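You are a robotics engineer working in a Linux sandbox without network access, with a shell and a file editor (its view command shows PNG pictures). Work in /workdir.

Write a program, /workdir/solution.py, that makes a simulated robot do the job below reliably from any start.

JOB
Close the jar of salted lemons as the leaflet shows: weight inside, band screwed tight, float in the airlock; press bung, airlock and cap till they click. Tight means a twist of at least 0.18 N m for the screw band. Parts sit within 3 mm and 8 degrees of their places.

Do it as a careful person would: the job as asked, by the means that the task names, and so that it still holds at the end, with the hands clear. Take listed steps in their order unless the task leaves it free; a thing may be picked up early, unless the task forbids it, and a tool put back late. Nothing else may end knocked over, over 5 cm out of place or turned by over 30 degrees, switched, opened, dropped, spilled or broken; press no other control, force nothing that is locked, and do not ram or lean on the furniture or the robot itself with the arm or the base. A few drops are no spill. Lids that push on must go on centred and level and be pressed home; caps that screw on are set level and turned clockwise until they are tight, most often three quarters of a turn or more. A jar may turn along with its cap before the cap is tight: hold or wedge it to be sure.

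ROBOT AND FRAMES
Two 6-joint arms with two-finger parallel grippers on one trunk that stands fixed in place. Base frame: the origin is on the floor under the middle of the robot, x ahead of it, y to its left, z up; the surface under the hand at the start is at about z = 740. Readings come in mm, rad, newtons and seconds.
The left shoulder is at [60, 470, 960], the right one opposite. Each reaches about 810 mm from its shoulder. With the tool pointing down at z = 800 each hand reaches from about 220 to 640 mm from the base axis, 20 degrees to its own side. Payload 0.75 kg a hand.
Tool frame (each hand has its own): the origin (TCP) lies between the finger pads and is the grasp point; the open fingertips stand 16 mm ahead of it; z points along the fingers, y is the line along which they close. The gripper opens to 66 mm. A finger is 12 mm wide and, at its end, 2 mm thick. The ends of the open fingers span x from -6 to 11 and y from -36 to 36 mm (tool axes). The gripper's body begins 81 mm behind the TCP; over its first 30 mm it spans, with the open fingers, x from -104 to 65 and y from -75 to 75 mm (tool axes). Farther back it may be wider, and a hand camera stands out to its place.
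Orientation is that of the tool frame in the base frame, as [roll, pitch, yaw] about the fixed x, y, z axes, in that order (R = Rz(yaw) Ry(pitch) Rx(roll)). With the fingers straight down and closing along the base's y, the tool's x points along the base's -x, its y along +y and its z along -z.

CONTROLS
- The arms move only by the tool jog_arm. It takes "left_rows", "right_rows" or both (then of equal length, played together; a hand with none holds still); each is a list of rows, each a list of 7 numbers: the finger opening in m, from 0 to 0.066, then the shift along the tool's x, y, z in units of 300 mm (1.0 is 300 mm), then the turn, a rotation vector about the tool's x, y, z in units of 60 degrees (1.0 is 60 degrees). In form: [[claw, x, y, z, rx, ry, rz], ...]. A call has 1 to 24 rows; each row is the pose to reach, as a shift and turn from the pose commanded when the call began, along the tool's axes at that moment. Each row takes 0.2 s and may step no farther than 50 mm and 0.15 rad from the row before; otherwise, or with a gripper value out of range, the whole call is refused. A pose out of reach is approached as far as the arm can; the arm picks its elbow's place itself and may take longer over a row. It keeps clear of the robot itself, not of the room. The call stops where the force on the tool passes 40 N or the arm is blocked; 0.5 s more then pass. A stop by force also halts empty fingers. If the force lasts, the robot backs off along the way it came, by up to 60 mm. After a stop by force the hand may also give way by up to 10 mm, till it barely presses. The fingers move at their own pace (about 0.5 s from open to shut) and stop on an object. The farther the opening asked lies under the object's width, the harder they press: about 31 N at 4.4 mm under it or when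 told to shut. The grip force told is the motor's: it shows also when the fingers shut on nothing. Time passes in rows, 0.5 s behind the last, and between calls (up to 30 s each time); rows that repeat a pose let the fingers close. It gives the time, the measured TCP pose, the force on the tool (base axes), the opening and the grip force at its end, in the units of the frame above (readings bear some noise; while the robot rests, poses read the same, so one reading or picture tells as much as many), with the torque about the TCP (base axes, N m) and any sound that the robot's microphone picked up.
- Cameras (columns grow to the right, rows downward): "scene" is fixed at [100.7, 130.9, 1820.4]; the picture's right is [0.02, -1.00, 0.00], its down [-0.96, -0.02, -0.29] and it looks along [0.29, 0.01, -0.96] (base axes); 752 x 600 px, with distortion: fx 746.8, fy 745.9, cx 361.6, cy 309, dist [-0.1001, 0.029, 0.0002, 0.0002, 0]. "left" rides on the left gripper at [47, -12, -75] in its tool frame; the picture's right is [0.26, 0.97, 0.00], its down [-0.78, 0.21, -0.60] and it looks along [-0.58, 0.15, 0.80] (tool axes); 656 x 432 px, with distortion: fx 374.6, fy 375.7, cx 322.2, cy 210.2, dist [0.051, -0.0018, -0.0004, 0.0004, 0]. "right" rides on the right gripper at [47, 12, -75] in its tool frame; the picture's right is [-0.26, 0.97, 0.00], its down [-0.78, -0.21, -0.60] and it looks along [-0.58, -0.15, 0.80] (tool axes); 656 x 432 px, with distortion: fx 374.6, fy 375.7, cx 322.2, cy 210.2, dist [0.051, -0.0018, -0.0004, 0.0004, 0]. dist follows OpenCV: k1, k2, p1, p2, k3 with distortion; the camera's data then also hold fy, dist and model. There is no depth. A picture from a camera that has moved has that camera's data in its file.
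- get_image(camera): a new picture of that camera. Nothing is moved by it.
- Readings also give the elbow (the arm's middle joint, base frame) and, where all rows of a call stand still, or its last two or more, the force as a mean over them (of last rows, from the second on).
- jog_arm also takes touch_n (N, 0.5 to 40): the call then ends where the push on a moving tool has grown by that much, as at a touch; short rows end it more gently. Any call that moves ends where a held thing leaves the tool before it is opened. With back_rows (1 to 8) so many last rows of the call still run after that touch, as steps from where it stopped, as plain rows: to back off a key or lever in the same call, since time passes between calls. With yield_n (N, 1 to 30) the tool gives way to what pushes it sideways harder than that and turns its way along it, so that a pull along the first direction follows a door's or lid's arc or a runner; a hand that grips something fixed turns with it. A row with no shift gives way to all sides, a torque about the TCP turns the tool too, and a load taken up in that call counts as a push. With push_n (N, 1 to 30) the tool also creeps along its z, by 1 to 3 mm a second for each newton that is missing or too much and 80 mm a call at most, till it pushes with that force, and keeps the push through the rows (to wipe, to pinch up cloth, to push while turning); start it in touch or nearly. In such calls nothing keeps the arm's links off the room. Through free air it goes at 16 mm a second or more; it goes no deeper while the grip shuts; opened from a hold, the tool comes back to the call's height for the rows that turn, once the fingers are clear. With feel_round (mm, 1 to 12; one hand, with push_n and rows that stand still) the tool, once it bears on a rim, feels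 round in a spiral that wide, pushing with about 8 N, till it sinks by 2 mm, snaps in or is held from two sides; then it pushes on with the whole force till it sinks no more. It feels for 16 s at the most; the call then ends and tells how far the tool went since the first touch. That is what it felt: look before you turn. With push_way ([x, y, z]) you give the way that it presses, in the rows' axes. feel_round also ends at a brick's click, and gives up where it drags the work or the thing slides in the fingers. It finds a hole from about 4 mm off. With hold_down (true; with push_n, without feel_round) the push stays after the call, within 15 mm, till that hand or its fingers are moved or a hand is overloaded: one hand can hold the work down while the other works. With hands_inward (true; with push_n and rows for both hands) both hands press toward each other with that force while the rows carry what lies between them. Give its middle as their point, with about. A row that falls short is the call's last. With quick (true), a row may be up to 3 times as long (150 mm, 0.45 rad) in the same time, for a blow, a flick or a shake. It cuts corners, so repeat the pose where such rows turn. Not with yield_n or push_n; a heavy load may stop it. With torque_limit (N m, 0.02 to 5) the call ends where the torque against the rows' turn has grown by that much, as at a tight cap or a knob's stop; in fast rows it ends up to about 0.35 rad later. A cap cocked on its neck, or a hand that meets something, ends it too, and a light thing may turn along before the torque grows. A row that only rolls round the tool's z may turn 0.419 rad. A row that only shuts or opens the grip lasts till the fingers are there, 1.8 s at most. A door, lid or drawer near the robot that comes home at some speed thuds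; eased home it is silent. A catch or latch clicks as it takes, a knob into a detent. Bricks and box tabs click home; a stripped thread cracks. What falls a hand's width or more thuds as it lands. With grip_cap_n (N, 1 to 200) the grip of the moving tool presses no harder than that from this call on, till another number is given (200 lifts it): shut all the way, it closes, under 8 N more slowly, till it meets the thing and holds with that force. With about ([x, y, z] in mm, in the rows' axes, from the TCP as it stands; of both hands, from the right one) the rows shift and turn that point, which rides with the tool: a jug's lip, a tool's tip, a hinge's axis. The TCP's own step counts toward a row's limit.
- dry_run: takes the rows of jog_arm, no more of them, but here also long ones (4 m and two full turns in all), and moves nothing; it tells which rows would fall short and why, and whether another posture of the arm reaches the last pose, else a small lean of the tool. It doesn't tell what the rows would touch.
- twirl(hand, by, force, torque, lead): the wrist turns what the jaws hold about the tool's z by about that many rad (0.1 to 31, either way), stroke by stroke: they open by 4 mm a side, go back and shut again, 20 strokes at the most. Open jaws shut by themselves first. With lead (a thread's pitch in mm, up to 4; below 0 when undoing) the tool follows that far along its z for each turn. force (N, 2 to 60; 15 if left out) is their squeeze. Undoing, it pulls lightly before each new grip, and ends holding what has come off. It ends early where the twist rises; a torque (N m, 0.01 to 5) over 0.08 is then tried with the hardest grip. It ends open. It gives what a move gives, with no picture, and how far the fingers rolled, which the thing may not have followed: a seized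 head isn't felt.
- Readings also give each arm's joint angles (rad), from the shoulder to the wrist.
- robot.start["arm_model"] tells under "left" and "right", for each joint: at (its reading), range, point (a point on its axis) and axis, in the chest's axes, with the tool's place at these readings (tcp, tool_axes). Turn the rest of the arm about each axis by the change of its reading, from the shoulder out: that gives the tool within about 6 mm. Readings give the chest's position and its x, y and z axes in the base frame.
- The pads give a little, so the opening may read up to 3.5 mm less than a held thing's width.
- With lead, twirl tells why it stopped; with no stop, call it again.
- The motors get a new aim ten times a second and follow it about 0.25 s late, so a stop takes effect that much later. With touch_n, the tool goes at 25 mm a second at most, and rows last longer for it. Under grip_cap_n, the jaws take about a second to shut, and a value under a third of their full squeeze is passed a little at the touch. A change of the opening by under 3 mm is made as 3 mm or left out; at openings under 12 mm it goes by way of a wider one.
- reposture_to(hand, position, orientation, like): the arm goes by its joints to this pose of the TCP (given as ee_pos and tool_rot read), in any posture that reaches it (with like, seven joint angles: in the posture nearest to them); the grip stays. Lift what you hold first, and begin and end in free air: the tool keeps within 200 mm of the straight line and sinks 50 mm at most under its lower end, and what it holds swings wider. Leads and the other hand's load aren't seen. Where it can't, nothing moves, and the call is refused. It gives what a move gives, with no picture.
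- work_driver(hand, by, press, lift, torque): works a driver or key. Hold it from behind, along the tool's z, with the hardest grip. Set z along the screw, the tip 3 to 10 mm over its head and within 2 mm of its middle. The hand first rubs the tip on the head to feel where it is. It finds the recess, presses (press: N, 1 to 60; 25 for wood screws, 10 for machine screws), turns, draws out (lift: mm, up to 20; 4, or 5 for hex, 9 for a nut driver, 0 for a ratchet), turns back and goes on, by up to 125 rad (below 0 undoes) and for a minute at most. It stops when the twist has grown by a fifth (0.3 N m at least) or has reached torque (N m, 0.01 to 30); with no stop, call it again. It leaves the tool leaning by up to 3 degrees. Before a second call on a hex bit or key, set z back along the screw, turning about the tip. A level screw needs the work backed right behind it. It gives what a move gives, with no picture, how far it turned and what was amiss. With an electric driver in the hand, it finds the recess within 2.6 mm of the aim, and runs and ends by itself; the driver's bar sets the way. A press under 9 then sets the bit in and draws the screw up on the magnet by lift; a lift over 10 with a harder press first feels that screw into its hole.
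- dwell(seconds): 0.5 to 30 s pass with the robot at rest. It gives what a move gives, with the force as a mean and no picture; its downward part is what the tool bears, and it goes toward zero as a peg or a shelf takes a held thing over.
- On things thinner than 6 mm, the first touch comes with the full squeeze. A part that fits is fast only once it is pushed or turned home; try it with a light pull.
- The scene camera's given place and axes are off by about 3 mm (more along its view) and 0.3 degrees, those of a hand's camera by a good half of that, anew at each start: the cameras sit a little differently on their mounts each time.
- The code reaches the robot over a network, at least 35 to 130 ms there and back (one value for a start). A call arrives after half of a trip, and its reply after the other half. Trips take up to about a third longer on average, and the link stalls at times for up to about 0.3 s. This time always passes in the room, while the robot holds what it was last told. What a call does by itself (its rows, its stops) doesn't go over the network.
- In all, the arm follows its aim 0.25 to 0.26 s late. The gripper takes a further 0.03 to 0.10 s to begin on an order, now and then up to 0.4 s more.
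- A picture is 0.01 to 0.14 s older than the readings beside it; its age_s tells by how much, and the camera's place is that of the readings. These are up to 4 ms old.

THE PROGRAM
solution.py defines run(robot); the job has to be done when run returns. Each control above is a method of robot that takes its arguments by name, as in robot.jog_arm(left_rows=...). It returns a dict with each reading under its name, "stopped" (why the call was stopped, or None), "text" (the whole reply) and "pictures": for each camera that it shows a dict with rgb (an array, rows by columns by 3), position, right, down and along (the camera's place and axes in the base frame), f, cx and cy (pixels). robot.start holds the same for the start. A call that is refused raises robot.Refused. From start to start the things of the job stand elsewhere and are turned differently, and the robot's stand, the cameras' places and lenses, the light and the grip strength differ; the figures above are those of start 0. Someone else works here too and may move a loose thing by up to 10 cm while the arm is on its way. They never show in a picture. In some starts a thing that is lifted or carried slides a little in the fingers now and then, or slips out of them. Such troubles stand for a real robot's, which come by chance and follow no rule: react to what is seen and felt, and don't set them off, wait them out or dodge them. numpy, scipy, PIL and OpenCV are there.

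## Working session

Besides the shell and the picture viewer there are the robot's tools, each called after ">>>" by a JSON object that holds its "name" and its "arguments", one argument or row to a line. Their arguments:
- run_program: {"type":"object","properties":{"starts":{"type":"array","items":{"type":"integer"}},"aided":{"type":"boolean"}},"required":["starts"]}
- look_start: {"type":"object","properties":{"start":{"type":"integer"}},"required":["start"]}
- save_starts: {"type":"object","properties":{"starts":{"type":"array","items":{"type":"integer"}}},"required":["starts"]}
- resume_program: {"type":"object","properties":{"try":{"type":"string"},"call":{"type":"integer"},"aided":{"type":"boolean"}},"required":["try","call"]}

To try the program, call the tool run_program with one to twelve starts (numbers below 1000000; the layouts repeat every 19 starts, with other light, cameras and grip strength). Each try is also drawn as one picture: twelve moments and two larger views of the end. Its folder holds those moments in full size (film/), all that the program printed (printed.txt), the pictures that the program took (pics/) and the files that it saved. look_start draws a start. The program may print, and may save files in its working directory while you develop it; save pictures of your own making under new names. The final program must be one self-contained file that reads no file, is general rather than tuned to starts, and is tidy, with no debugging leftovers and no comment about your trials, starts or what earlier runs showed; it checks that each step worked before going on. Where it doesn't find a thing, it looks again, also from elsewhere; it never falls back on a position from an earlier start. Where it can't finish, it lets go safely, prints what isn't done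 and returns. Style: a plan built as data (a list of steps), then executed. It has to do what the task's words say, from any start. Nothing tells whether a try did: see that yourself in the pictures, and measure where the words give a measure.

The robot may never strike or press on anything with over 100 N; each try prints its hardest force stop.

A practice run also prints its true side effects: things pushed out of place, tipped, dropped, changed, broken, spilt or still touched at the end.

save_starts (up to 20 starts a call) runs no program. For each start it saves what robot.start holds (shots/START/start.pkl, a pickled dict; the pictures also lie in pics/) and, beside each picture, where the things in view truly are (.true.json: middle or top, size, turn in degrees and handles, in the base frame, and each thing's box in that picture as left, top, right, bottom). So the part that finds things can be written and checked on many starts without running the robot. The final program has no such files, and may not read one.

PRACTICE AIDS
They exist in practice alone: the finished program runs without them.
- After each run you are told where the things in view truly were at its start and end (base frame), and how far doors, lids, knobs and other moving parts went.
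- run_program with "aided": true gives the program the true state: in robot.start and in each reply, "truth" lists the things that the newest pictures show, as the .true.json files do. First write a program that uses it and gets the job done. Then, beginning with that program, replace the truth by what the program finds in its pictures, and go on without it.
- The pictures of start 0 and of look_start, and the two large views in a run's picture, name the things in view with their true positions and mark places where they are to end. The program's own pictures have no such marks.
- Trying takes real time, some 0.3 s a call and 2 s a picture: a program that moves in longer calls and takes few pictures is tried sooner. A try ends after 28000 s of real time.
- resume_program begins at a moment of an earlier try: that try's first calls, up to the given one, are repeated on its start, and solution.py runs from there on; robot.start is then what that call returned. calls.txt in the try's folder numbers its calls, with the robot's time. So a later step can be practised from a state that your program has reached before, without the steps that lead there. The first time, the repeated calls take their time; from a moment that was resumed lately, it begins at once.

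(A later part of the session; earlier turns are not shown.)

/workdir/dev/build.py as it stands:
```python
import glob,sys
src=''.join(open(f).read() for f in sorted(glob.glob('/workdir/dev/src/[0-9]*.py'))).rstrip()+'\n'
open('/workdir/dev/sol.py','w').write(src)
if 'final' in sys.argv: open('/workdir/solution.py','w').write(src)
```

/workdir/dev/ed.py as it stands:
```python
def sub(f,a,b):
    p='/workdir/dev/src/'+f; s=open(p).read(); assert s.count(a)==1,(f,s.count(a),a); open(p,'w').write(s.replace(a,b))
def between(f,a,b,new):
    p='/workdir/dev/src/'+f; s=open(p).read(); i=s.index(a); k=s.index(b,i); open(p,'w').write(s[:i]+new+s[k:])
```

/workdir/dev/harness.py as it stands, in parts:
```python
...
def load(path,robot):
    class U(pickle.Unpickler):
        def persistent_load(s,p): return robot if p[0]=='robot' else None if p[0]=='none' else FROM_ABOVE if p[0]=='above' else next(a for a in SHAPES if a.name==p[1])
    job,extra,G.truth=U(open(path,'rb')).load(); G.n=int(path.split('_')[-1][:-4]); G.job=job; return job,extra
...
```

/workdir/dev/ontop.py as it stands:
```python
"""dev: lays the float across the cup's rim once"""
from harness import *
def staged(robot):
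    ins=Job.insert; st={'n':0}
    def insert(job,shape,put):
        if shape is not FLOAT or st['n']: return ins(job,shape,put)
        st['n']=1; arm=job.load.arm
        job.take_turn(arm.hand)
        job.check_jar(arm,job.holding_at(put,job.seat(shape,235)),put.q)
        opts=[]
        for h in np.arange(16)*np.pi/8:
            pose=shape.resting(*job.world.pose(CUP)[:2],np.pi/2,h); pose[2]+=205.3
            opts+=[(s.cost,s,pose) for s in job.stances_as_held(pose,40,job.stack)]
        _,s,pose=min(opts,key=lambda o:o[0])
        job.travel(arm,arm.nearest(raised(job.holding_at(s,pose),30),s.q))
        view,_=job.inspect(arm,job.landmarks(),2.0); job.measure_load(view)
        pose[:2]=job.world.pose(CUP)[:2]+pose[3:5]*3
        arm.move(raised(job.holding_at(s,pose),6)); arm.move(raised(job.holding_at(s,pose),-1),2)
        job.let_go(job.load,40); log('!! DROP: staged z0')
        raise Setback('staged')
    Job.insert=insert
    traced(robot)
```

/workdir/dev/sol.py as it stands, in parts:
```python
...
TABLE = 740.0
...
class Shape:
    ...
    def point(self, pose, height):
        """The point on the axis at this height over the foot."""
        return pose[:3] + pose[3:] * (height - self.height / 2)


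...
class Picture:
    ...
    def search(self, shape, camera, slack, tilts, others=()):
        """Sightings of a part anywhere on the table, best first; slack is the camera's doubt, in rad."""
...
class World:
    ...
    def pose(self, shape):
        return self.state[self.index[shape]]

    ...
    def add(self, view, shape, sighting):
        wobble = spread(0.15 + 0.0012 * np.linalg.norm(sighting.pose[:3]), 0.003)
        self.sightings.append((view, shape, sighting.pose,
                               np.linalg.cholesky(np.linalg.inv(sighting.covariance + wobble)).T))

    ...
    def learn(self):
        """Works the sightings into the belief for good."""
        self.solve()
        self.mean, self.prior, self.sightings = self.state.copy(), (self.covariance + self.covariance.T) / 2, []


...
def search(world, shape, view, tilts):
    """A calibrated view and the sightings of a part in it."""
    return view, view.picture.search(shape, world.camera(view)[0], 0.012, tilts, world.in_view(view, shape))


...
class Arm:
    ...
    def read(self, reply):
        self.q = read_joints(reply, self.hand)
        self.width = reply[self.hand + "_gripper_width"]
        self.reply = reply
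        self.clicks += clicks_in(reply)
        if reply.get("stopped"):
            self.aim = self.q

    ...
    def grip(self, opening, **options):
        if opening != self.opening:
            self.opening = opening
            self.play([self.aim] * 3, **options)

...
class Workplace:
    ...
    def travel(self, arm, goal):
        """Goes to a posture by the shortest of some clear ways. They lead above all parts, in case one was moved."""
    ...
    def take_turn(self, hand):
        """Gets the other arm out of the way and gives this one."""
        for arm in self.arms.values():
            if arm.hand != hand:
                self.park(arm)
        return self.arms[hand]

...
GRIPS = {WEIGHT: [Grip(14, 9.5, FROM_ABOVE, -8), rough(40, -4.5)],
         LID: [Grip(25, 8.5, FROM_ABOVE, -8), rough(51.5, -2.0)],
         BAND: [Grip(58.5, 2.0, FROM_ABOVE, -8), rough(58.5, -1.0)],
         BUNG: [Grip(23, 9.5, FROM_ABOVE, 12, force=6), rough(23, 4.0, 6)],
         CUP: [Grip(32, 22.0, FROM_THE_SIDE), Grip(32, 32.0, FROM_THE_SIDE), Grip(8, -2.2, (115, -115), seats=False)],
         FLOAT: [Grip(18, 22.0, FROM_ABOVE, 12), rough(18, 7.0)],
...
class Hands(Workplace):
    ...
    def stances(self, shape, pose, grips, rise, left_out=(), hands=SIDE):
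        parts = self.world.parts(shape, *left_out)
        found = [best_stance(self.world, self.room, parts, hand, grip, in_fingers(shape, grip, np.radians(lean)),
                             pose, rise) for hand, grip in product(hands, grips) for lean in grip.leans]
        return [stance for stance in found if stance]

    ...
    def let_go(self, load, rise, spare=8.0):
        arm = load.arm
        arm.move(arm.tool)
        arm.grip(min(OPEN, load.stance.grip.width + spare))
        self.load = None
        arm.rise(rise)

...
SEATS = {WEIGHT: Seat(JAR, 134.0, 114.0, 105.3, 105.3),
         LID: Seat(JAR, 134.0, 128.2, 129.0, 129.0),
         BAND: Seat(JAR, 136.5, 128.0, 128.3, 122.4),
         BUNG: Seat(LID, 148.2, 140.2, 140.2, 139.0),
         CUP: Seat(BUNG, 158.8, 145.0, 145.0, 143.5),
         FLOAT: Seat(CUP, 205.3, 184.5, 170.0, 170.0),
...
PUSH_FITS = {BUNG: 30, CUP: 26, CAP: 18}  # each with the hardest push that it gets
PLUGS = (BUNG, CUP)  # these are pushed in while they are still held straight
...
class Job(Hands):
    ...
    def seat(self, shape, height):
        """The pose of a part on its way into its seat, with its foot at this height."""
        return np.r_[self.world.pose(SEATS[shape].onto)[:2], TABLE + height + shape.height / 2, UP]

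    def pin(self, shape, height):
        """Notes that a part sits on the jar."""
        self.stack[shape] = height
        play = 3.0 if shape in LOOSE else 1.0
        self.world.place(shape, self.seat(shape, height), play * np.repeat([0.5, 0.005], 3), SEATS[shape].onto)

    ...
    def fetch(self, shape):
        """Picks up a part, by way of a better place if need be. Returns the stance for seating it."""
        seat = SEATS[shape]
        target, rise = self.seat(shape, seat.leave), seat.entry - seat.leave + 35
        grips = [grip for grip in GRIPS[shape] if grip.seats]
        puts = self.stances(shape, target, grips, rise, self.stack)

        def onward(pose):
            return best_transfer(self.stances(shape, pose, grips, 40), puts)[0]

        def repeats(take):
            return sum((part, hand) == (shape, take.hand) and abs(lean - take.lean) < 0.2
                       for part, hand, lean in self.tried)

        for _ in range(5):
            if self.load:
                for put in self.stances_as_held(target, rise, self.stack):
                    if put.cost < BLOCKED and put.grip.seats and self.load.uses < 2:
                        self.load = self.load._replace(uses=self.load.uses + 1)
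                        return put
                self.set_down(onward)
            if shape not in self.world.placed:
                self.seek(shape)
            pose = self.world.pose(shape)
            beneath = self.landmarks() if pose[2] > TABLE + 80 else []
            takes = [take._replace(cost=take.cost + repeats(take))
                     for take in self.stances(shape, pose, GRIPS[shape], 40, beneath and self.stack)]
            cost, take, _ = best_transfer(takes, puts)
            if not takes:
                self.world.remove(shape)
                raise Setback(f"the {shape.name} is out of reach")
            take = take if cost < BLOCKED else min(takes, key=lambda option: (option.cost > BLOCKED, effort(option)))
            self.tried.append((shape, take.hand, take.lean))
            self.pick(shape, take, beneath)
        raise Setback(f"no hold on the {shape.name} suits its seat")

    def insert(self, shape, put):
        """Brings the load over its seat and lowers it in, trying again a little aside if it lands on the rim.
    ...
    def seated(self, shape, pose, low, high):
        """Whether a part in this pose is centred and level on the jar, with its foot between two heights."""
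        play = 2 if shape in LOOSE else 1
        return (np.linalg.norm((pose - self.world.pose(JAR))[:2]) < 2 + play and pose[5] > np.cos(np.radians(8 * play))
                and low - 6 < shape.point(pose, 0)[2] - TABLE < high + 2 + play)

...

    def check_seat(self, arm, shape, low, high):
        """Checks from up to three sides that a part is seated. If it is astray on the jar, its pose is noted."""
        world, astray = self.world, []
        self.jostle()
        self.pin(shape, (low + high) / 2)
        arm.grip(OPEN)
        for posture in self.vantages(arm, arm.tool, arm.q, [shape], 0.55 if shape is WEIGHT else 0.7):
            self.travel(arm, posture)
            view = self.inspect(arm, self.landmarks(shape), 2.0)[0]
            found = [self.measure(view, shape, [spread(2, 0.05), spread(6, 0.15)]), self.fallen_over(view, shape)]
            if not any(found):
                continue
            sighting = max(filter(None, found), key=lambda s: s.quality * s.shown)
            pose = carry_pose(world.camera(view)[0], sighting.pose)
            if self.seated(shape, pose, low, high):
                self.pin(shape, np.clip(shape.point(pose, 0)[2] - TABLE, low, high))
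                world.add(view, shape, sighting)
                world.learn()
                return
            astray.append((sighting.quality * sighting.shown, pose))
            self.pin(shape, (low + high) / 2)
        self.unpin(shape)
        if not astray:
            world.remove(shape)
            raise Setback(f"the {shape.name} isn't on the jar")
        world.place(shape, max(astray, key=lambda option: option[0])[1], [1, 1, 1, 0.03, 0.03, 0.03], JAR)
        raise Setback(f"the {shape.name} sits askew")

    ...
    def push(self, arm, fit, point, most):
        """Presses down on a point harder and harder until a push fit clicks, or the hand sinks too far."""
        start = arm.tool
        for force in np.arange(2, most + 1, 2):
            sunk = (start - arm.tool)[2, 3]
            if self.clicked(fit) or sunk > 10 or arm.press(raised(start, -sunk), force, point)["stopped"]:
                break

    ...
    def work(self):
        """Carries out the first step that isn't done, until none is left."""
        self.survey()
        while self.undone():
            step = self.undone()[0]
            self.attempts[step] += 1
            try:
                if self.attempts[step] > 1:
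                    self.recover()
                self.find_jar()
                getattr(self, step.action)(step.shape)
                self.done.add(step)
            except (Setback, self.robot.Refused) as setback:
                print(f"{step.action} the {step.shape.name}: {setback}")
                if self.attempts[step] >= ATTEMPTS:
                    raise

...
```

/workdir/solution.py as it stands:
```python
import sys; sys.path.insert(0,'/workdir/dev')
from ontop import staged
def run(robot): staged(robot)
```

>>> {"name": "run_program", "arguments": {
  "starts": [1110,1111,1112],
  "aided": true
}}

```text
start 1110: the program ran to its end; ended at 926 s after 766 calls; force stops 0; side effects: none; picture: runs/071_start1110/film.png
truly, at the start (base frame, mm): lemon jar middle [473.0, 2.0, 807.0], turned -85.0 degrees; brown weight middle [354.0, 99.0, 751.0], turned 88.0 degrees; white jar lid middle [321.0, -127.0, 750.0], turned 66.0 degrees; orange float middle [426.0, -205.0, 756.0], turned -42.0 degrees; screw band middle [353.0, -22.0, 749.0], turned 135.0 degrees; red bung middle [324.0, 171.0, 750.0], turned 114.0 degrees; airlock cup middle [430.0, 105.0, 756.0], turned -141.0 degrees; green airlock cap middle [508.0, -325.0, 746.0], turned 23.0 degrees; airlock drainer middle [480.0, 230.0, 754.0], turned -90.0 degrees; leaflet middle [650.0, 45.0, 873.0], turned -88.0 degrees
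truly, at the end (base frame, mm): lemon jar middle [469.0, 3.0, 807.0], turned -90.0 degrees; white jar lid middle [469.0, 4.0, 879.0], turned 163.0 degrees; screw band middle [469.0, 3.0, 872.0], turned -120.0 degrees; red bung middle [469.0, 4.0, 890.0], turned 166.0 degrees; airlock cup middle [469.0, 4.0, 915.0], turned 137.0 degrees; green airlock cap middle [508.0, -325.0, 746.0], turned 23.0 degrees; airlock drainer middle [480.0, 230.0, 754.0], turned -90.0 degrees; green pizza box lid flap middle [280.0, -745.0, 741.0], turned to 0.0 degrees (shut 90.0, open 0.0)
truly, parts that move: green pizza box lid flap turns from 90 (shut) to 0 (open) degrees: 0 at the start, 0 to 0 on the way, 0 at the end
#458 place the float: staged
#486 place the float: the float isn't on the jar
#513 place the float: the float isn't on the jar
#540 place the float: the float isn't on the jar
#567 place the float: the float isn't on the jar
#594 place the float: the float isn't on the jar
#621 place the float: the float isn't on the jar
#648 place the float: the float isn't on the jar
#675 place the float: the float isn't on the jar
#702 place the float: the float isn't on the jar
#729 place the float: the float isn't on the jar
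#756 place the float: the float isn't on the jar
#756 Giving up: Setback("the float isn't on the jar")
#757 Not done: place the float
#757 Not done: place the cap
#757 Not done: press the cap

start 1111: the program ran to its end; ended at 915 s after 763 calls; force stops 0; side effects: none; picture: runs/071_start1111/film.png
truly, at the start (base frame, mm): lemon jar middle [342.0, -125.0, 807.0], turned 157.0 degrees; brown weight middle [455.0, 24.0, 751.0], turned 157.0 degrees; white jar lid middle [596.0, -295.0, 750.0], turned -75.0 degrees; orange float middle [438.0, -191.0, 756.0], turned -62.0 degrees; screw band middle [327.0, 22.0, 749.0], turned 150.0 degrees; airlock cup middle [308.0, 130.0, 756.0], turned 127.0 degrees; green airlock cap middle [348.0, 113.0, 746.0], turned 171.0 degrees; airlock drainer middle [480.0, 230.0, 754.0], turned -90.0 degrees; leaflet middle [644.0, 33.0, 873.0], turned -95.0 degrees
truly, at the end (base frame, mm): lemon jar middle [342.0, -125.0, 807.0], turned 158.0 degrees; white jar lid middle [343.0, -124.0, 879.0], turned -153.0 degrees; orange float middle [420.0, 0.0, 749.0], turned -73.0 degrees; screw band middle [342.0, -125.0, 872.0], turned -158.0 degrees; red bung middle [343.0, -125.0, 889.0], turned -178.0 degrees; airlock cup middle [343.0, -125.0, 915.0], turned 79.0 degrees; green airlock cap middle [343.0, -125.0, 943.0], turned 23.0 degrees; airlock drainer middle [480.0, 230.0, 754.0], turned -90.0 degrees; green pizza box lid flap middle [280.0, -745.0, 741.0], turned to 0.0 degrees (shut 90.0, open 0.0)
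truly, parts that move: green pizza box lid flap turns from 90 (shut) to 0 (open) degrees: 0 at the start, 0 to 0 on the way, 0 at the end
#379 place the float: staged
#408 place the float: the float sits askew
#426 place the float: the fingers are in touch with something
#431 place the float: the float isn't where it was
#526 place the cap: the arm doesn't reach there
#559 place the cap: the cap sits askew
#690 place the cap: the cap doesn't go in

start 1112: the program ran to its end; ended at 908 s after 783 calls; force stops 0; side effects: fj bell on the floor; picture: runs/071_start1112/film.png
truly, at the start (base frame, mm): lemon jar middle [527.0, 100.0, 807.0], turned -32.0 degrees; brown weight middle [363.0, 184.0, 751.0], turned 16.0 degrees; white jar lid middle [455.0, -185.0, 750.0], turned 92.0 degrees; orange float middle [564.0, -107.0, 756.0], turned 157.0 degrees; screw band middle [484.0, -47.0, 749.0], turned -166.0 degrees; red bung middle [397.0, 122.0, 750.0], turned 170.0 degrees; airlock cup middle [314.0, 152.0, 756.0], turned -104.0 degrees; green airlock cap middle [567.0, -218.0, 746.0], turned -31.0 degrees; airlock drainer middle [530.0, 280.0, 754.0], turned -90.0 degrees
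truly, at the end (base frame, mm): lemon jar middle [524.0, 100.0, 807.0], turned -36.0 degrees; brown weight middle [522.0, 100.0, 855.0], turned 39.0 degrees; white jar lid middle [524.0, 101.0, 879.0], turned 89.0 degrees; screw band middle [524.0, 100.0, 872.0], turned -60.0 degrees; red bung middle [524.0, 101.0, 890.0], turned 151.0 degrees; airlock cup middle [524.0, 101.0, 915.0], turned -141.0 degrees; green airlock cap middle [567.0, -218.0, 746.0], turned -31.0 degrees; green pizza box lid flap middle [330.0, -695.0, 741.0], turned to 0.0 degrees (shut 90.0, open 0.0); airlock drainer middle [530.0, 280.0, 754.0], turned -90.0 degrees
truly, parts that move: green pizza box lid flap turns from 90 (shut) to 0 (open) degrees: 0 at the start, 0 to 0 on the way, 0 at the end
#26 place the weight: the weight isn't where it was
#478 place the float: staged
#506 place the float: the float isn't on the jar
#533 place the float: the float isn't on the jar
#560 place the float: the float isn't on the jar
#587 place the float: the float isn't on the jar
#614 place the float: the float isn't on the jar
#641 place the float: the float isn't on the jar
#668 place the float: the float isn't on the jar
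#695 place the float: the float isn't on the jar
#722 place the float: the float isn't on the jar
#749 place the float: the float isn't on the jar
#776 place the float: the float isn't on the jar
#776 Giving up: Setback("the float isn't on the jar")
#777 Not done: place the float
#777 Not done: place the cap
#777 Not done: press the cap
```

```bash
cd /workdir && sh dev/sum.sh 071
```

```text
071_start1110 | weight l-23 L0 S106.0/1.8/0.6 | lid r-24 L1 S129.4/0.3/0.1 | band l-23 L-1 L1 S128.3/0.5/0.6 T1.8/.17 T1.8/.15 T1.8/.14 T1.8/.20 T1.7/.18(9.06,yaw-88.0) T0.4/.50(9.53,yaw-89.0) T0.0/.60(9.59,yaw-90.0) S122.4/0.7/0.5 | bung l25 L-1 L1 p8 S139.6/0.5/0.3 p14 snap p16 S138.5/0.5/0.3 | airlock l-90 L-4 L-1 p12 snap p14 S143.0/0.4/0.2 thud,thud DROPz0 !#458staged! thud SEEK !#486the float isn't on the jar! SEEK !#513the float isn't on the jar! SEEK !#540the float isn't on the jar! SEEK !#567the float isn't on the jar! SEEK !#594the float isn't on the jar! SEEK !#621the float isn't on the jar! SEEK !#648the float isn't on the jar! SEEK !#675the float isn't on the jar! SEEK !#702the float isn't on the jar! SEEK !#729the float isn't on the jar! SEEK !#756the float isn't on the jar! !#756Setback("the float isn't on th! !#757place the float! !#757place the cap! !#757press the cap!
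071_start1111 | weight r-23 L-2 S106.2/1.3/0.4 | lid r-8 L1 S128.3/0.6/0.1 | band r-7 L0 L1 S128.7/0.5/0.9 T5.7/.10 T3.7/.57(9.53,yaw157.0) T0.1/.69(9.65,yaw157.0) S122.2/0.4/0.8 | bung l31 L-2 L0 p8 S139.9/0.6/0.0 p14 snap p16 S138.2/1.2/1.1 | airlock l-71 L0 L0 p12 snap p14 S143.3/0.8/0.1 DROPz0 !#379staged! SEEK ASTRAY214.8/5.3/95.7 ASTRAY214.0/4.9/89.7 !#408the float sits askew! !#426the fingers are in touch with ! !#431the float isn't where it was! SEEK S172.2/2.6/1.0 | cap r24 pop snap L16 L10 !#526the arm doesn't reach there! | cap r-40 L9 ASTRAY210.2/4.0/13.9 !#559the cap sits askew! | cap r3 L10 L6 L5 L5 L3 L2 RELAY !#690the cap doesn't go in! SEEK | cap l-39 L0 S194.6/0.6/0.9 p4 snap p6 S194.5/0.9/1.0
071_start1112 !#26the weight isn't where it was! SEEK | weight l16 L0 S105.1/1.4/0.7 | lid r47 L1 S128.7/0.6/0.3 | band l-30 L1 L0 S128.0/0.5/0.1 T2.1/.15 T2.1/.16 T2.2/.16 T2.1/.17(8.66,yaw-32.0) T0.9/.44(9.62,yaw-34.0) T0.0/.50(9.67,yaw-36.0) S122.1/0.8/0.4 | bung l23 L-2 L0 p8 S139.9/1.1/0.5 p14 snap p16 S138.4/1.0/0.2 | airlock l-70 L0 L0 p12 snap p14 S143.6/0.7/0.7 RELAY thud DROPz0 !#478staged! SEEK thud,thud !#506the float isn't on the jar! SEEK !#533the float isn't on the jar! SEEK !#560the float isn't on the jar! SEEK !#587the float isn't on the jar! SEEK !#614the float isn't on the jar! SEEK !#641the float isn't on the jar! SEEK !#668the float isn't on the jar! SEEK !#695the float isn't on the jar! SEEK !#722the float isn't on the jar! SEEK !#749the float isn't on the jar! SEEK !#776the float isn't on the jar! !#776Setback("the float isn't on th! !#777place the float! !#777place the cap! !#777press the cap!
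```

```bash
cd /workdir/dev && python - <<'E'
from ed import *
sub('85_job.py','''    def check_seat(self, arm, shape, low, high):
        """Checks from up to three sides that a part is seated. If it is astray on the jar, its pose is noted."""''',
'''    def check_seat(self, arm, shape, low, high, sides=1):
        """Checks that a part looks seated from this many sides. If it is astray on the jar, its pose is noted."""''')
sub('85_job.py','''            if self.seated(shape, pose, low, high):
                self.pin(shape, np.clip(shape.point(pose, 0)[2] - TABLE, low, high))
                world.add(view, shape, sighting)
                world.learn()
                return
            astray.append((sighting.quality * sighting.shown, pose))
            self.pin(shape, (low + high) / 2)
''','''            if self.seated(shape, pose, low, high):
                sides -= 1
            else:
                astray.append((sighting.quality * sighting.shown, pose))
            if not sides:
                self.pin(shape, np.clip(shape.point(pose, 0)[2] - TABLE, low, high))
                world.add(view, shape, sighting)
                world.learn()
                return
            self.pin(shape, (low + high) / 2)
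''')
sub('85_job.py','''        seat = SEATS[shape]
        try:
            put = self.fetch(shape)
        except Lost:
            # It may have slipped out of the fingers right over its seat.
            outlooks = self.outlooks(self.seat(shape, seat.rest)[:3])
            if not outlooks:
                raise
            arm, q = outlooks[0]
            self.travel(self.take_turn(arm.hand), q)
        else:
            arm = self.load.arm
            self.insert(shape, put)
            if shape in PLUGS:
                self.push(arm, shape, self.seat(shape, seat.home)[:3], min(PUSH_FITS[shape], put.grip.force + 2))
            self.let_go(self.load, 30)
        self.check_seat(arm, shape, seat.home if shape in PUSH_FITS else seat.rest, seat.rest)
''','''        seat = SEATS[shape]
        lowest = seat.home if shape in PUSH_FITS else seat.rest
        try:
            put = self.fetch(shape)
        except Lost:
            # It may have slipped out of the fingers right over its seat.
            outlooks = self.outlooks(self.seat(shape, seat.rest)[:3])
            if not outlooks:
                raise
            arm, q = outlooks[0]
            self.travel(self.take_turn(arm.hand), q)
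            self.check_seat(arm, shape, lowest, seat.rest, sides=2)
        else:
            arm = self.load.arm
            self.insert(shape, put)
            if shape in PLUGS:
                self.push(arm, shape, self.seat(shape, seat.home)[:3], min(PUSH_FITS[shape], put.grip.force + 2))
            self.let_go(self.load, 30)
            self.check_seat(arm, shape, lowest, seat.rest)
''')
E
python build.py; awk 'length>120' sol.py; awk '/ASTRAY/{p=1} /STEP place cap/{p=0} p' /workdir/runs/071_start1111/trace.txt | grep -v "est-truth" | cut -c1-150 | head -50
```

```text
#404 ASTRAY float height 214.8 aside 5.3 tilt 95.7 [346.0, -125.0, 955.0]
#405   travel right [ 0.6  0.2  1.4 -0.   1.6 -0.1]
#406   see band q0.66 sh0.38 d [ 0.8 -1.5  0.4] tilt [ 0.2 -0.2 -0. ] rng 272
#406   see airlock cup q0.46 sh0.90 d [ 0.4 -0.6 -0.4] tilt [0.3 0.1 0. ] rng 235
#406   see bung NONE
#406   see float NONE
#406   see float q0.61 sh0.65 d [-1.3  0.8  1.6] tilt [-0.  -0.5 -0.3] rng 201
#406 ASTRAY float height 214.0 aside 4.9 tilt 89.7 [346.0, -125.0, 955.0]
#407   travel right [ 1.   0.2  1.3 -0.   1.6  1.6]
#408   see band q0.63 sh0.74 d [ 0.8  0.2 -0.8] tilt [-0.1 -0.  -0. ] rng 263
#408   see airlock cup q0.45 sh0.97 d [ 0.4 -0.  -0.1] tilt [-0.4  0.3  0. ] rng 225
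#408   see jar q0.56 sh0.47 d [ 0.4  0.2 -0.3] tilt [-0.2 -0.2 -0. ] rng 323
#408   see float NONE
#408   see float q0.57 sh1.00 d [ 1.8  0.5 -3. ] tilt [ 5.5  1.2 -1.7] rng 188
#408 !! place the float: the float sits askew
#408 STEP place float
#408  take float right c0.2 w18 lean 24 head 270 open 34 q[ 0.6  0.4  2.5 -0.7 -1.4 -1.4]
#411   travel right [ 0.6  0.2  2.5 -0.7 -1.3 -1.3]
#412     move z235.7 off [ 0.4 -0.9  8.5] F [-2.3 -3.6 14.7]
#413   see airlock cup q0.60 sh0.35 d [ 0.3  0.3 -1.6] tilt [-0.1  0.   0.2] rng 116
#413   see float q0.41 sh0.53 d [-1.   0.2  1.7] tilt [-2.  -5.7  1.5] rng 106
#414     move z232.5 off [ 3.7 -2.1 11.6] F [6.2 1.8 1.2]
#415   see airlock cup q0.61 sh0.36 d [-0.2 -0.4 -0.7] tilt [-0.  -0.  -0.2] rng 118
#415   see float q0.46 sh0.53 d [ 1.4 -0.4 -0.9] tilt [-1.4 -0.5  0.6] rng 106
#416     move z229.6 off [ 4.1 -1.1 13.7] F [ 2.9 -2.1 13.3]
#417     move z229.6 off [ 3.6 -0.9 13.5] F [ 1.4 -0.5 15.6]
#418     move z229.6 off [ 3.3 -0.9 13.4] F [-2.5 -1.9 18.9]
#419     move z229.6 off [ 3.3 -0.8 13.2] F [-2.1 -1.9 19.3]
#420     move z229.6 off [ 3.2 -0.7 13.1] F [-0.9 -2.2 13.2]
#421 TRUE-MOVE orange float [347.0, -125.0, 955.0] -> [350.0, -121.0, 955.0]
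#421     move z229.6 off [-1.4 -0.9 -3.6] F [2.3 1.2 4.8]
#422     move z229.6 off [-2.1  1.  -0.6] F [  1.   -1.7 -10.9]
#424     move z217.2 off [0.6 0.3 9.4] F [ 0.5 -0.9 11.7]
#425     move z213.2 off [ 0.3 -0.1 13. ] F [-4.1 -3.9 21.2]
#426     move z210.2 off [ 0.5 -0.1 15.6] F [-8.9 -7.8 26.8]
#426     lower short 12.6
#426 !! place the float: the fingers are in touch with something
#427     move z295.8 off [-0.4  0.6 -1.2] F [  1.    0.  -11.1]
#427 STEP place float
#427  take float right c0.0 w18 lean -8 head 160 open 34 q[ 1.   0.1  2.6  0.2 -1.   0.3]
#429   travel right [ 1.  -0.   2.5  0.2 -0.8  0.3]
#430     move z234.3 off [-0.8  0.7  0.8] F [0.7 1.2 7.3]
#431   see airlock cup q0.41 sh0.30 d [0.4 1.2 0.3] tilt [-0.3 -0.6  0.5] rng 106
#431   see float NONE
#431 !! place the float: the float isn't where it was
#432     move z305.0 off [-0.2 -0.7 -0.4] F [  1.5   0.7 -10.4]
#432 STEP place float
#432 SEEK float
#433   travel right [ 0.1 -0.5  2.1 -0.   1.5 -0.1]
#437   travel right [ 0.8  0.7  1.1 -0.   1.3 -1.6]
```

```bash
cd /workdir/dev && python - <<'E'
from ed import *
sub('85_job.py','''            takes = [take._replace(cost=take.cost + repeats(take))
                     for take in self.stances(shape, pose, GRIPS[shape], 40, beneath and self.stack)]
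''','''            takes = [take._replace(cost=take.cost + repeats(take)) for take in
                     self.stances(shape, pose, GRIPS[shape], 40, self.stack if beneath and pose[5] > 0.9 else ())]
''')
sub('85_job.py','''                self.done.add(step)
''','''                self.done.add(step)
''')
E
python build.py; awk 'length>120' sol.py
```

```text
(no output)
```

>>> {"name": "run_program", "arguments": {
  "starts": [1111,1130,1113],
  "aided": true
}}

```text
start 1111: the program ran to its end; ended at 637 s after 514 calls; force stops 0; side effects: none; picture: runs/072_start1111/film.png
truly, at the start (base frame, mm): lemon jar middle [342.0, -125.0, 807.0], turned 157.0 degrees; brown weight middle [455.0, 24.0, 751.0], turned 157.0 degrees; white jar lid middle [596.0, -295.0, 750.0], turned -75.0 degrees; orange float middle [438.0, -191.0, 756.0], turned -62.0 degrees; screw band middle [327.0, 22.0, 749.0], turned 150.0 degrees; airlock cup middle [308.0, 130.0, 756.0], turned 127.0 degrees; green airlock cap middle [348.0, 113.0, 746.0], turned 171.0 degrees; airlock drainer middle [480.0, 230.0, 754.0], turned -90.0 degrees; leaflet middle [644.0, 33.0, 873.0], turned -95.0 degrees
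truly, at the end (base frame, mm): lemon jar middle [342.0, -126.0, 807.0], turned 153.0 degrees; white jar lid middle [341.0, -125.0, 879.0], turned -159.0 degrees; orange float middle [341.0, -125.0, 926.0], turned 11.0 degrees; screw band middle [342.0, -126.0, 872.0], turned -177.0 degrees; red bung middle [341.0, -125.0, 890.0], turned -178.0 degrees; airlock cup middle [341.0, -125.0, 915.0], turned 79.0 degrees; green airlock cap middle [341.0, -125.0, 943.0], turned 161.0 degrees; airlock drainer middle [480.0, 230.0, 754.0], turned -90.0 degrees; green pizza box lid flap middle [280.0, -745.0, 741.0], turned to 0.0 degrees (shut 90.0, open 0.0)
truly, parts that move: green pizza box lid flap turns from 90 (shut) to 0 (open) degrees: 0 at the start, 0 to 0 on the way, 0 at the end
#389 place the float: staged

start 1130: the program ran to its end; ended at 646 s after 519 calls; force stops 0; side effects: none; picture: runs/072_start1130/film.png
truly, at the start (base frame, mm): lemon jar middle [342.0, -125.0, 807.0], turned 157.0 degrees; brown weight middle [455.0, 24.0, 751.0], turned 157.0 degrees; white jar lid middle [596.0, -295.0, 750.0], turned -75.0 degrees; orange float middle [438.0, -191.0, 756.0], turned -62.0 degrees; screw band middle [327.0, 22.0, 749.0], turned 150.0 degrees; red bung middle [395.0, 224.0, 750.0], turned -39.0 degrees; airlock cup middle [308.0, 130.0, 756.0], turned 127.0 degrees; green airlock cap middle [348.0, 113.0, 746.0], turned 171.0 degrees; airlock drainer middle [480.0, 230.0, 754.0], turned -90.0 degrees; leaflet middle [644.0, 33.0, 873.0], turned -95.0 degrees
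truly, at the end (base frame, mm): lemon jar middle [343.0, -124.0, 807.0], turned 158.0 degrees; brown weight middle [342.0, -125.0, 855.0], turned -82.0 degrees; white jar lid middle [343.0, -124.0, 879.0], turned -158.0 degrees; orange float middle [342.0, -125.0, 926.0], turned -58.0 degrees; screw band middle [343.0, -124.0, 872.0], turned -159.0 degrees; red bung middle [343.0, -124.0, 890.0], turned -174.0 degrees; airlock cup middle [343.0, -124.0, 915.0], turned 79.0 degrees; green airlock cap middle [343.0, -124.0, 943.0], turned 161.0 degrees; airlock drainer middle [480.0, 230.0, 754.0], turned -90.0 degrees; green pizza box lid flap middle [280.0, -745.0, 741.0], turned to 0.0 degrees (shut 90.0, open 0.0)
truly, parts that move: green pizza box lid flap turns from 90 (shut) to 0 (open) degrees: 0 at the start, 0 to 0 on the way, 0 at the end
#376 place the float: staged
#422 place the float: the float sits askew

start 1113: the program ran to its end; ended at 714 s after 542 calls; force stops 0; side effects: none; picture: runs/072_start1113/film.png
truly, at the start (base frame, mm): lemon jar middle [382.0, 23.0, 807.0], turned -13.0 degrees; brown weight middle [422.0, 133.0, 751.0], turned 141.0 degrees; white jar lid middle [440.0, -108.0, 750.0], turned -113.0 degrees; orange float middle [330.0, 185.0, 756.0], turned -87.0 degrees; screw band middle [514.0, -255.0, 749.0], turned -79.0 degrees; red bung middle [393.0, 271.0, 750.0], turned -102.0 degrees; airlock cup middle [577.0, 307.0, 756.0], turned -85.0 degrees; green airlock cap middle [502.0, -16.0, 746.0], turned -87.0 degrees; airlock drainer middle [480.0, 280.0, 754.0], turned -90.0 degrees; leaflet middle [649.0, 47.0, 873.0], turned -89.0 degrees
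truly, at the end (base frame, mm): lemon jar middle [384.0, 25.0, 807.0], turned -21.0 degrees; white jar lid middle [383.0, 25.0, 879.0], turned 151.0 degrees; orange float middle [381.0, 24.0, 926.0], turned -4.0 degrees; screw band middle [384.0, 25.0, 872.0], turned -126.0 degrees; red bung middle [383.0, 25.0, 889.0], turned -131.0 degrees; airlock cup middle [383.0, 25.0, 915.0], turned 172.0 degrees; green airlock cap middle [383.0, 25.0, 943.0], turned -107.0 degrees; airlock drainer middle [480.0, 280.0, 754.0], turned -90.0 degrees; green pizza box lid flap middle [280.0, -695.0, 741.0], turned to 0.0 degrees (shut 90.0, open 0.0)
truly, parts that move: green pizza box lid flap turns from 90 (shut) to 0 (open) degrees: 0 at the start, 0 to 0 on the way, 0 at the end
#397 place the float: staged
```

```bash
cd /workdir && sh dev/sum.sh 072 | sed 's/.*| airlock/airlock/'
```

```text
airlock l-71 L-3 L-1 p12 snap p14 S143.3/0.8/0.1 thud DROPz0 !#389staged! SEEK | float l53 L0 S168.2/1.3/1.2 | cap r24 L1 S196.8/0.7/0.5 p6 snap p8 S195.3/0.4/1.0
airlock l-90 L6 L6 L1 L0 p12 snap p14 S143.1/0.4/0.9 thud DROPz0 !#397staged! SEEK RELAY | float r50 L1 S165.2/1.6/4.1 | cap r24 L-2 S197.5/0.4/0.3 p6 snap p8 S194.3/1.0/1.2
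airlock l-71 L0 L0 p12 snap p14 S143.0/0.8/0.5 DROPz0 !#376staged! SEEK ASTRAY214.1/8.3/93.0 ASTRAY221.9/4.9/91.9 !#422the float sits askew! | float r-8 L-3 S168.9/1.6/1.7 | cap r24 L1 S195.7/0.3/0.9 p4 snap p6 S194.7/0.4/1.1
```

```bash
cd /workdir && python dev/build.py final && python - <<'E'
import ast,re,collections
s=open('solution.py').read(); t=ast.parse(s)
words=collections.Counter(re.findall(r'[A-Za-z_]\w*',s))
names=set()
for n in ast.walk(t):
    if isinstance(n,(ast.FunctionDef,ast.ClassDef)): names.add(n.name)
    if isinstance(n,ast.Name) and isinstance(n.ctx,ast.Store): names.add(n.id)
    if isinstance(n,ast.Attribute) and isinstance(n.ctx,ast.Store): names.add(n.attr)
    if isinstance(n,ast.alias): names.add((n.asname or n.name).split('.')[0])
print('once:',[n for n in names if words[n]<2])
for f in ast.walk(t):
    if isinstance(f,ast.FunctionDef):
        loads={n.id for n in ast.walk(f) if isinstance(n,ast.Name) and isinstance(n.ctx,ast.Load)}
        st={n.id for n in ast.walk(f) if isinstance(n,ast.Name) and isinstance(n.ctx,ast.Store)}|{a.arg for a in f.args.args}
        u=st-loads-{'_','self'}
        if u: print(f.name,'unused',u)
print(len(s.splitlines()),'lines; max',max(map(len,s.splitlines())))
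print([l for l in s.splitlines() if re.search(r'open\(|pickle|truth|trial|debug|TODO|\bstart \d|imwrite|sleep',l)])
E
grep -n "print(" solution.py; grep -n "#" solution.py | grep -v -- "-----" | cut -c1-150
```

```text
once: ['run']
1910 lines; max 120
[]
1880:                print(f"{step.action} the {step.shape.name}: {setback}")
1899:                print(f"withdraw: {setback}")
1907:        print(f"Giving up: {failure!r}")
1910:        print(f"Not done: {step.action} the {step.shape.name}")
111:STIFFNESS = np.array([70.0, 265.0, 227.0, 58.0, 75.0, 20.0])  # N m per rad
309:# Hue and its spread in degrees, then the least and the most saturation.
317:Sighting = namedtuple("Sighting", "pose covariance quality shown edges")  # in the camera's frame
318:FAINT = 0.2  # sightings of a lower quality count for nothing
350:        # Edge directions as doubled angles, so that dark-to-light and light-to-dark count alike.
355:        # Every fourth pixel: 1 where the fingers leave the view free.
544:                    # Among several ways of resting, the usual one and those that explain more edges count for more.
768:# The levels at which the outline has the colour, the turns tried (degrees), the least distance from
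769:# the robot, the margin to add, and how far the front leans back over the whole height.
771:FURNISHINGS = [Furnishing("warm", (0,), 420, 193, 267, range(-30, 31, 2), 480, 2, 130),  # leaflet
772:               Furnishing("wood", (28,), 124, 56, 28, range(-90, 90, 3), 250, 1, 0),  # drainer
773:               Furnishing("wood", (12, 60, 120), 48, 48, 182, (0,), 450, 10, 0)]  # salt mill
822:        self.blocks = [block(frame(origin=[0, 0, TABLE]), 360, 1400, 95)]  # the robot's own plate
823:        self.inland = np.zeros(GRID.shape[:2])  # distance from the table's edge
836:        self.blocks.append(block(frame(origin=[650, edge - 250, TABLE]), 400, 400, 255))  # the plant's table
1049:PINCH = np.array([3.0, 0.0, 12.0])  # the point of the tool frame that lies on a held part's axis
1050:BLOCKED = 10.0  # the cost of a stance in which the arm would touch something
1052:# A part is this wide between the fingers, whose tips stay above the floor (a height over its foot).
1053:# The leans are angles between the fingers and its axis, in degrees. At the best lean the camera has
1054:# a good view of the part and its seat. Some grips can't seat the part.
1118:# Tool poses for the left hand, mirrored for the right: x, y, z, heading and lean.
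1123:Load = namedtuple("Load", "shape pose arm stance uses", defaults=[0])  # the pose is in the tool frame
1135:        self.clicks = 0  # heard while the arms rest
1492:# Heights of a part's foot over the table: where it can first touch on its way down, where the fingers
1493:# leave it, where it then rests, and where it ends.
1502:SPANS = {BUNG: 12.0, CAP: 20.0}  # between the fingertips that press on top
1503:LOOSE = (WEIGHT, FLOAT)  # these have play in their seats, and drop the last bit
1504:PUSH_FITS = {BUNG: 30, CUP: 26, CAP: 18}  # each with the hardest push that it gets
1505:PLUGS = (BUNG, CUP)  # these are pushed in while they are still held straight
1506:SLEEVES = (BAND,)  # these go over a rim with little to spare
1507:PITCH, THREAD = 5.0, 10.0  # of the band's thread, and about how far it turns
1508:TWIST = 0.27  # N m beyond the arm's friction at which the band counts as tight
1518:        self.tried = []  # the holds that have been used: part, hand and lean
1520:        self.friction = 0.3  # N m that the arm reads while the band turns freely
1708:            # It may have slipped out of the fingers right over its seat.
1906:    except Exception as failure:  # whatever went wrong, the hands have to let go and get clear
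```

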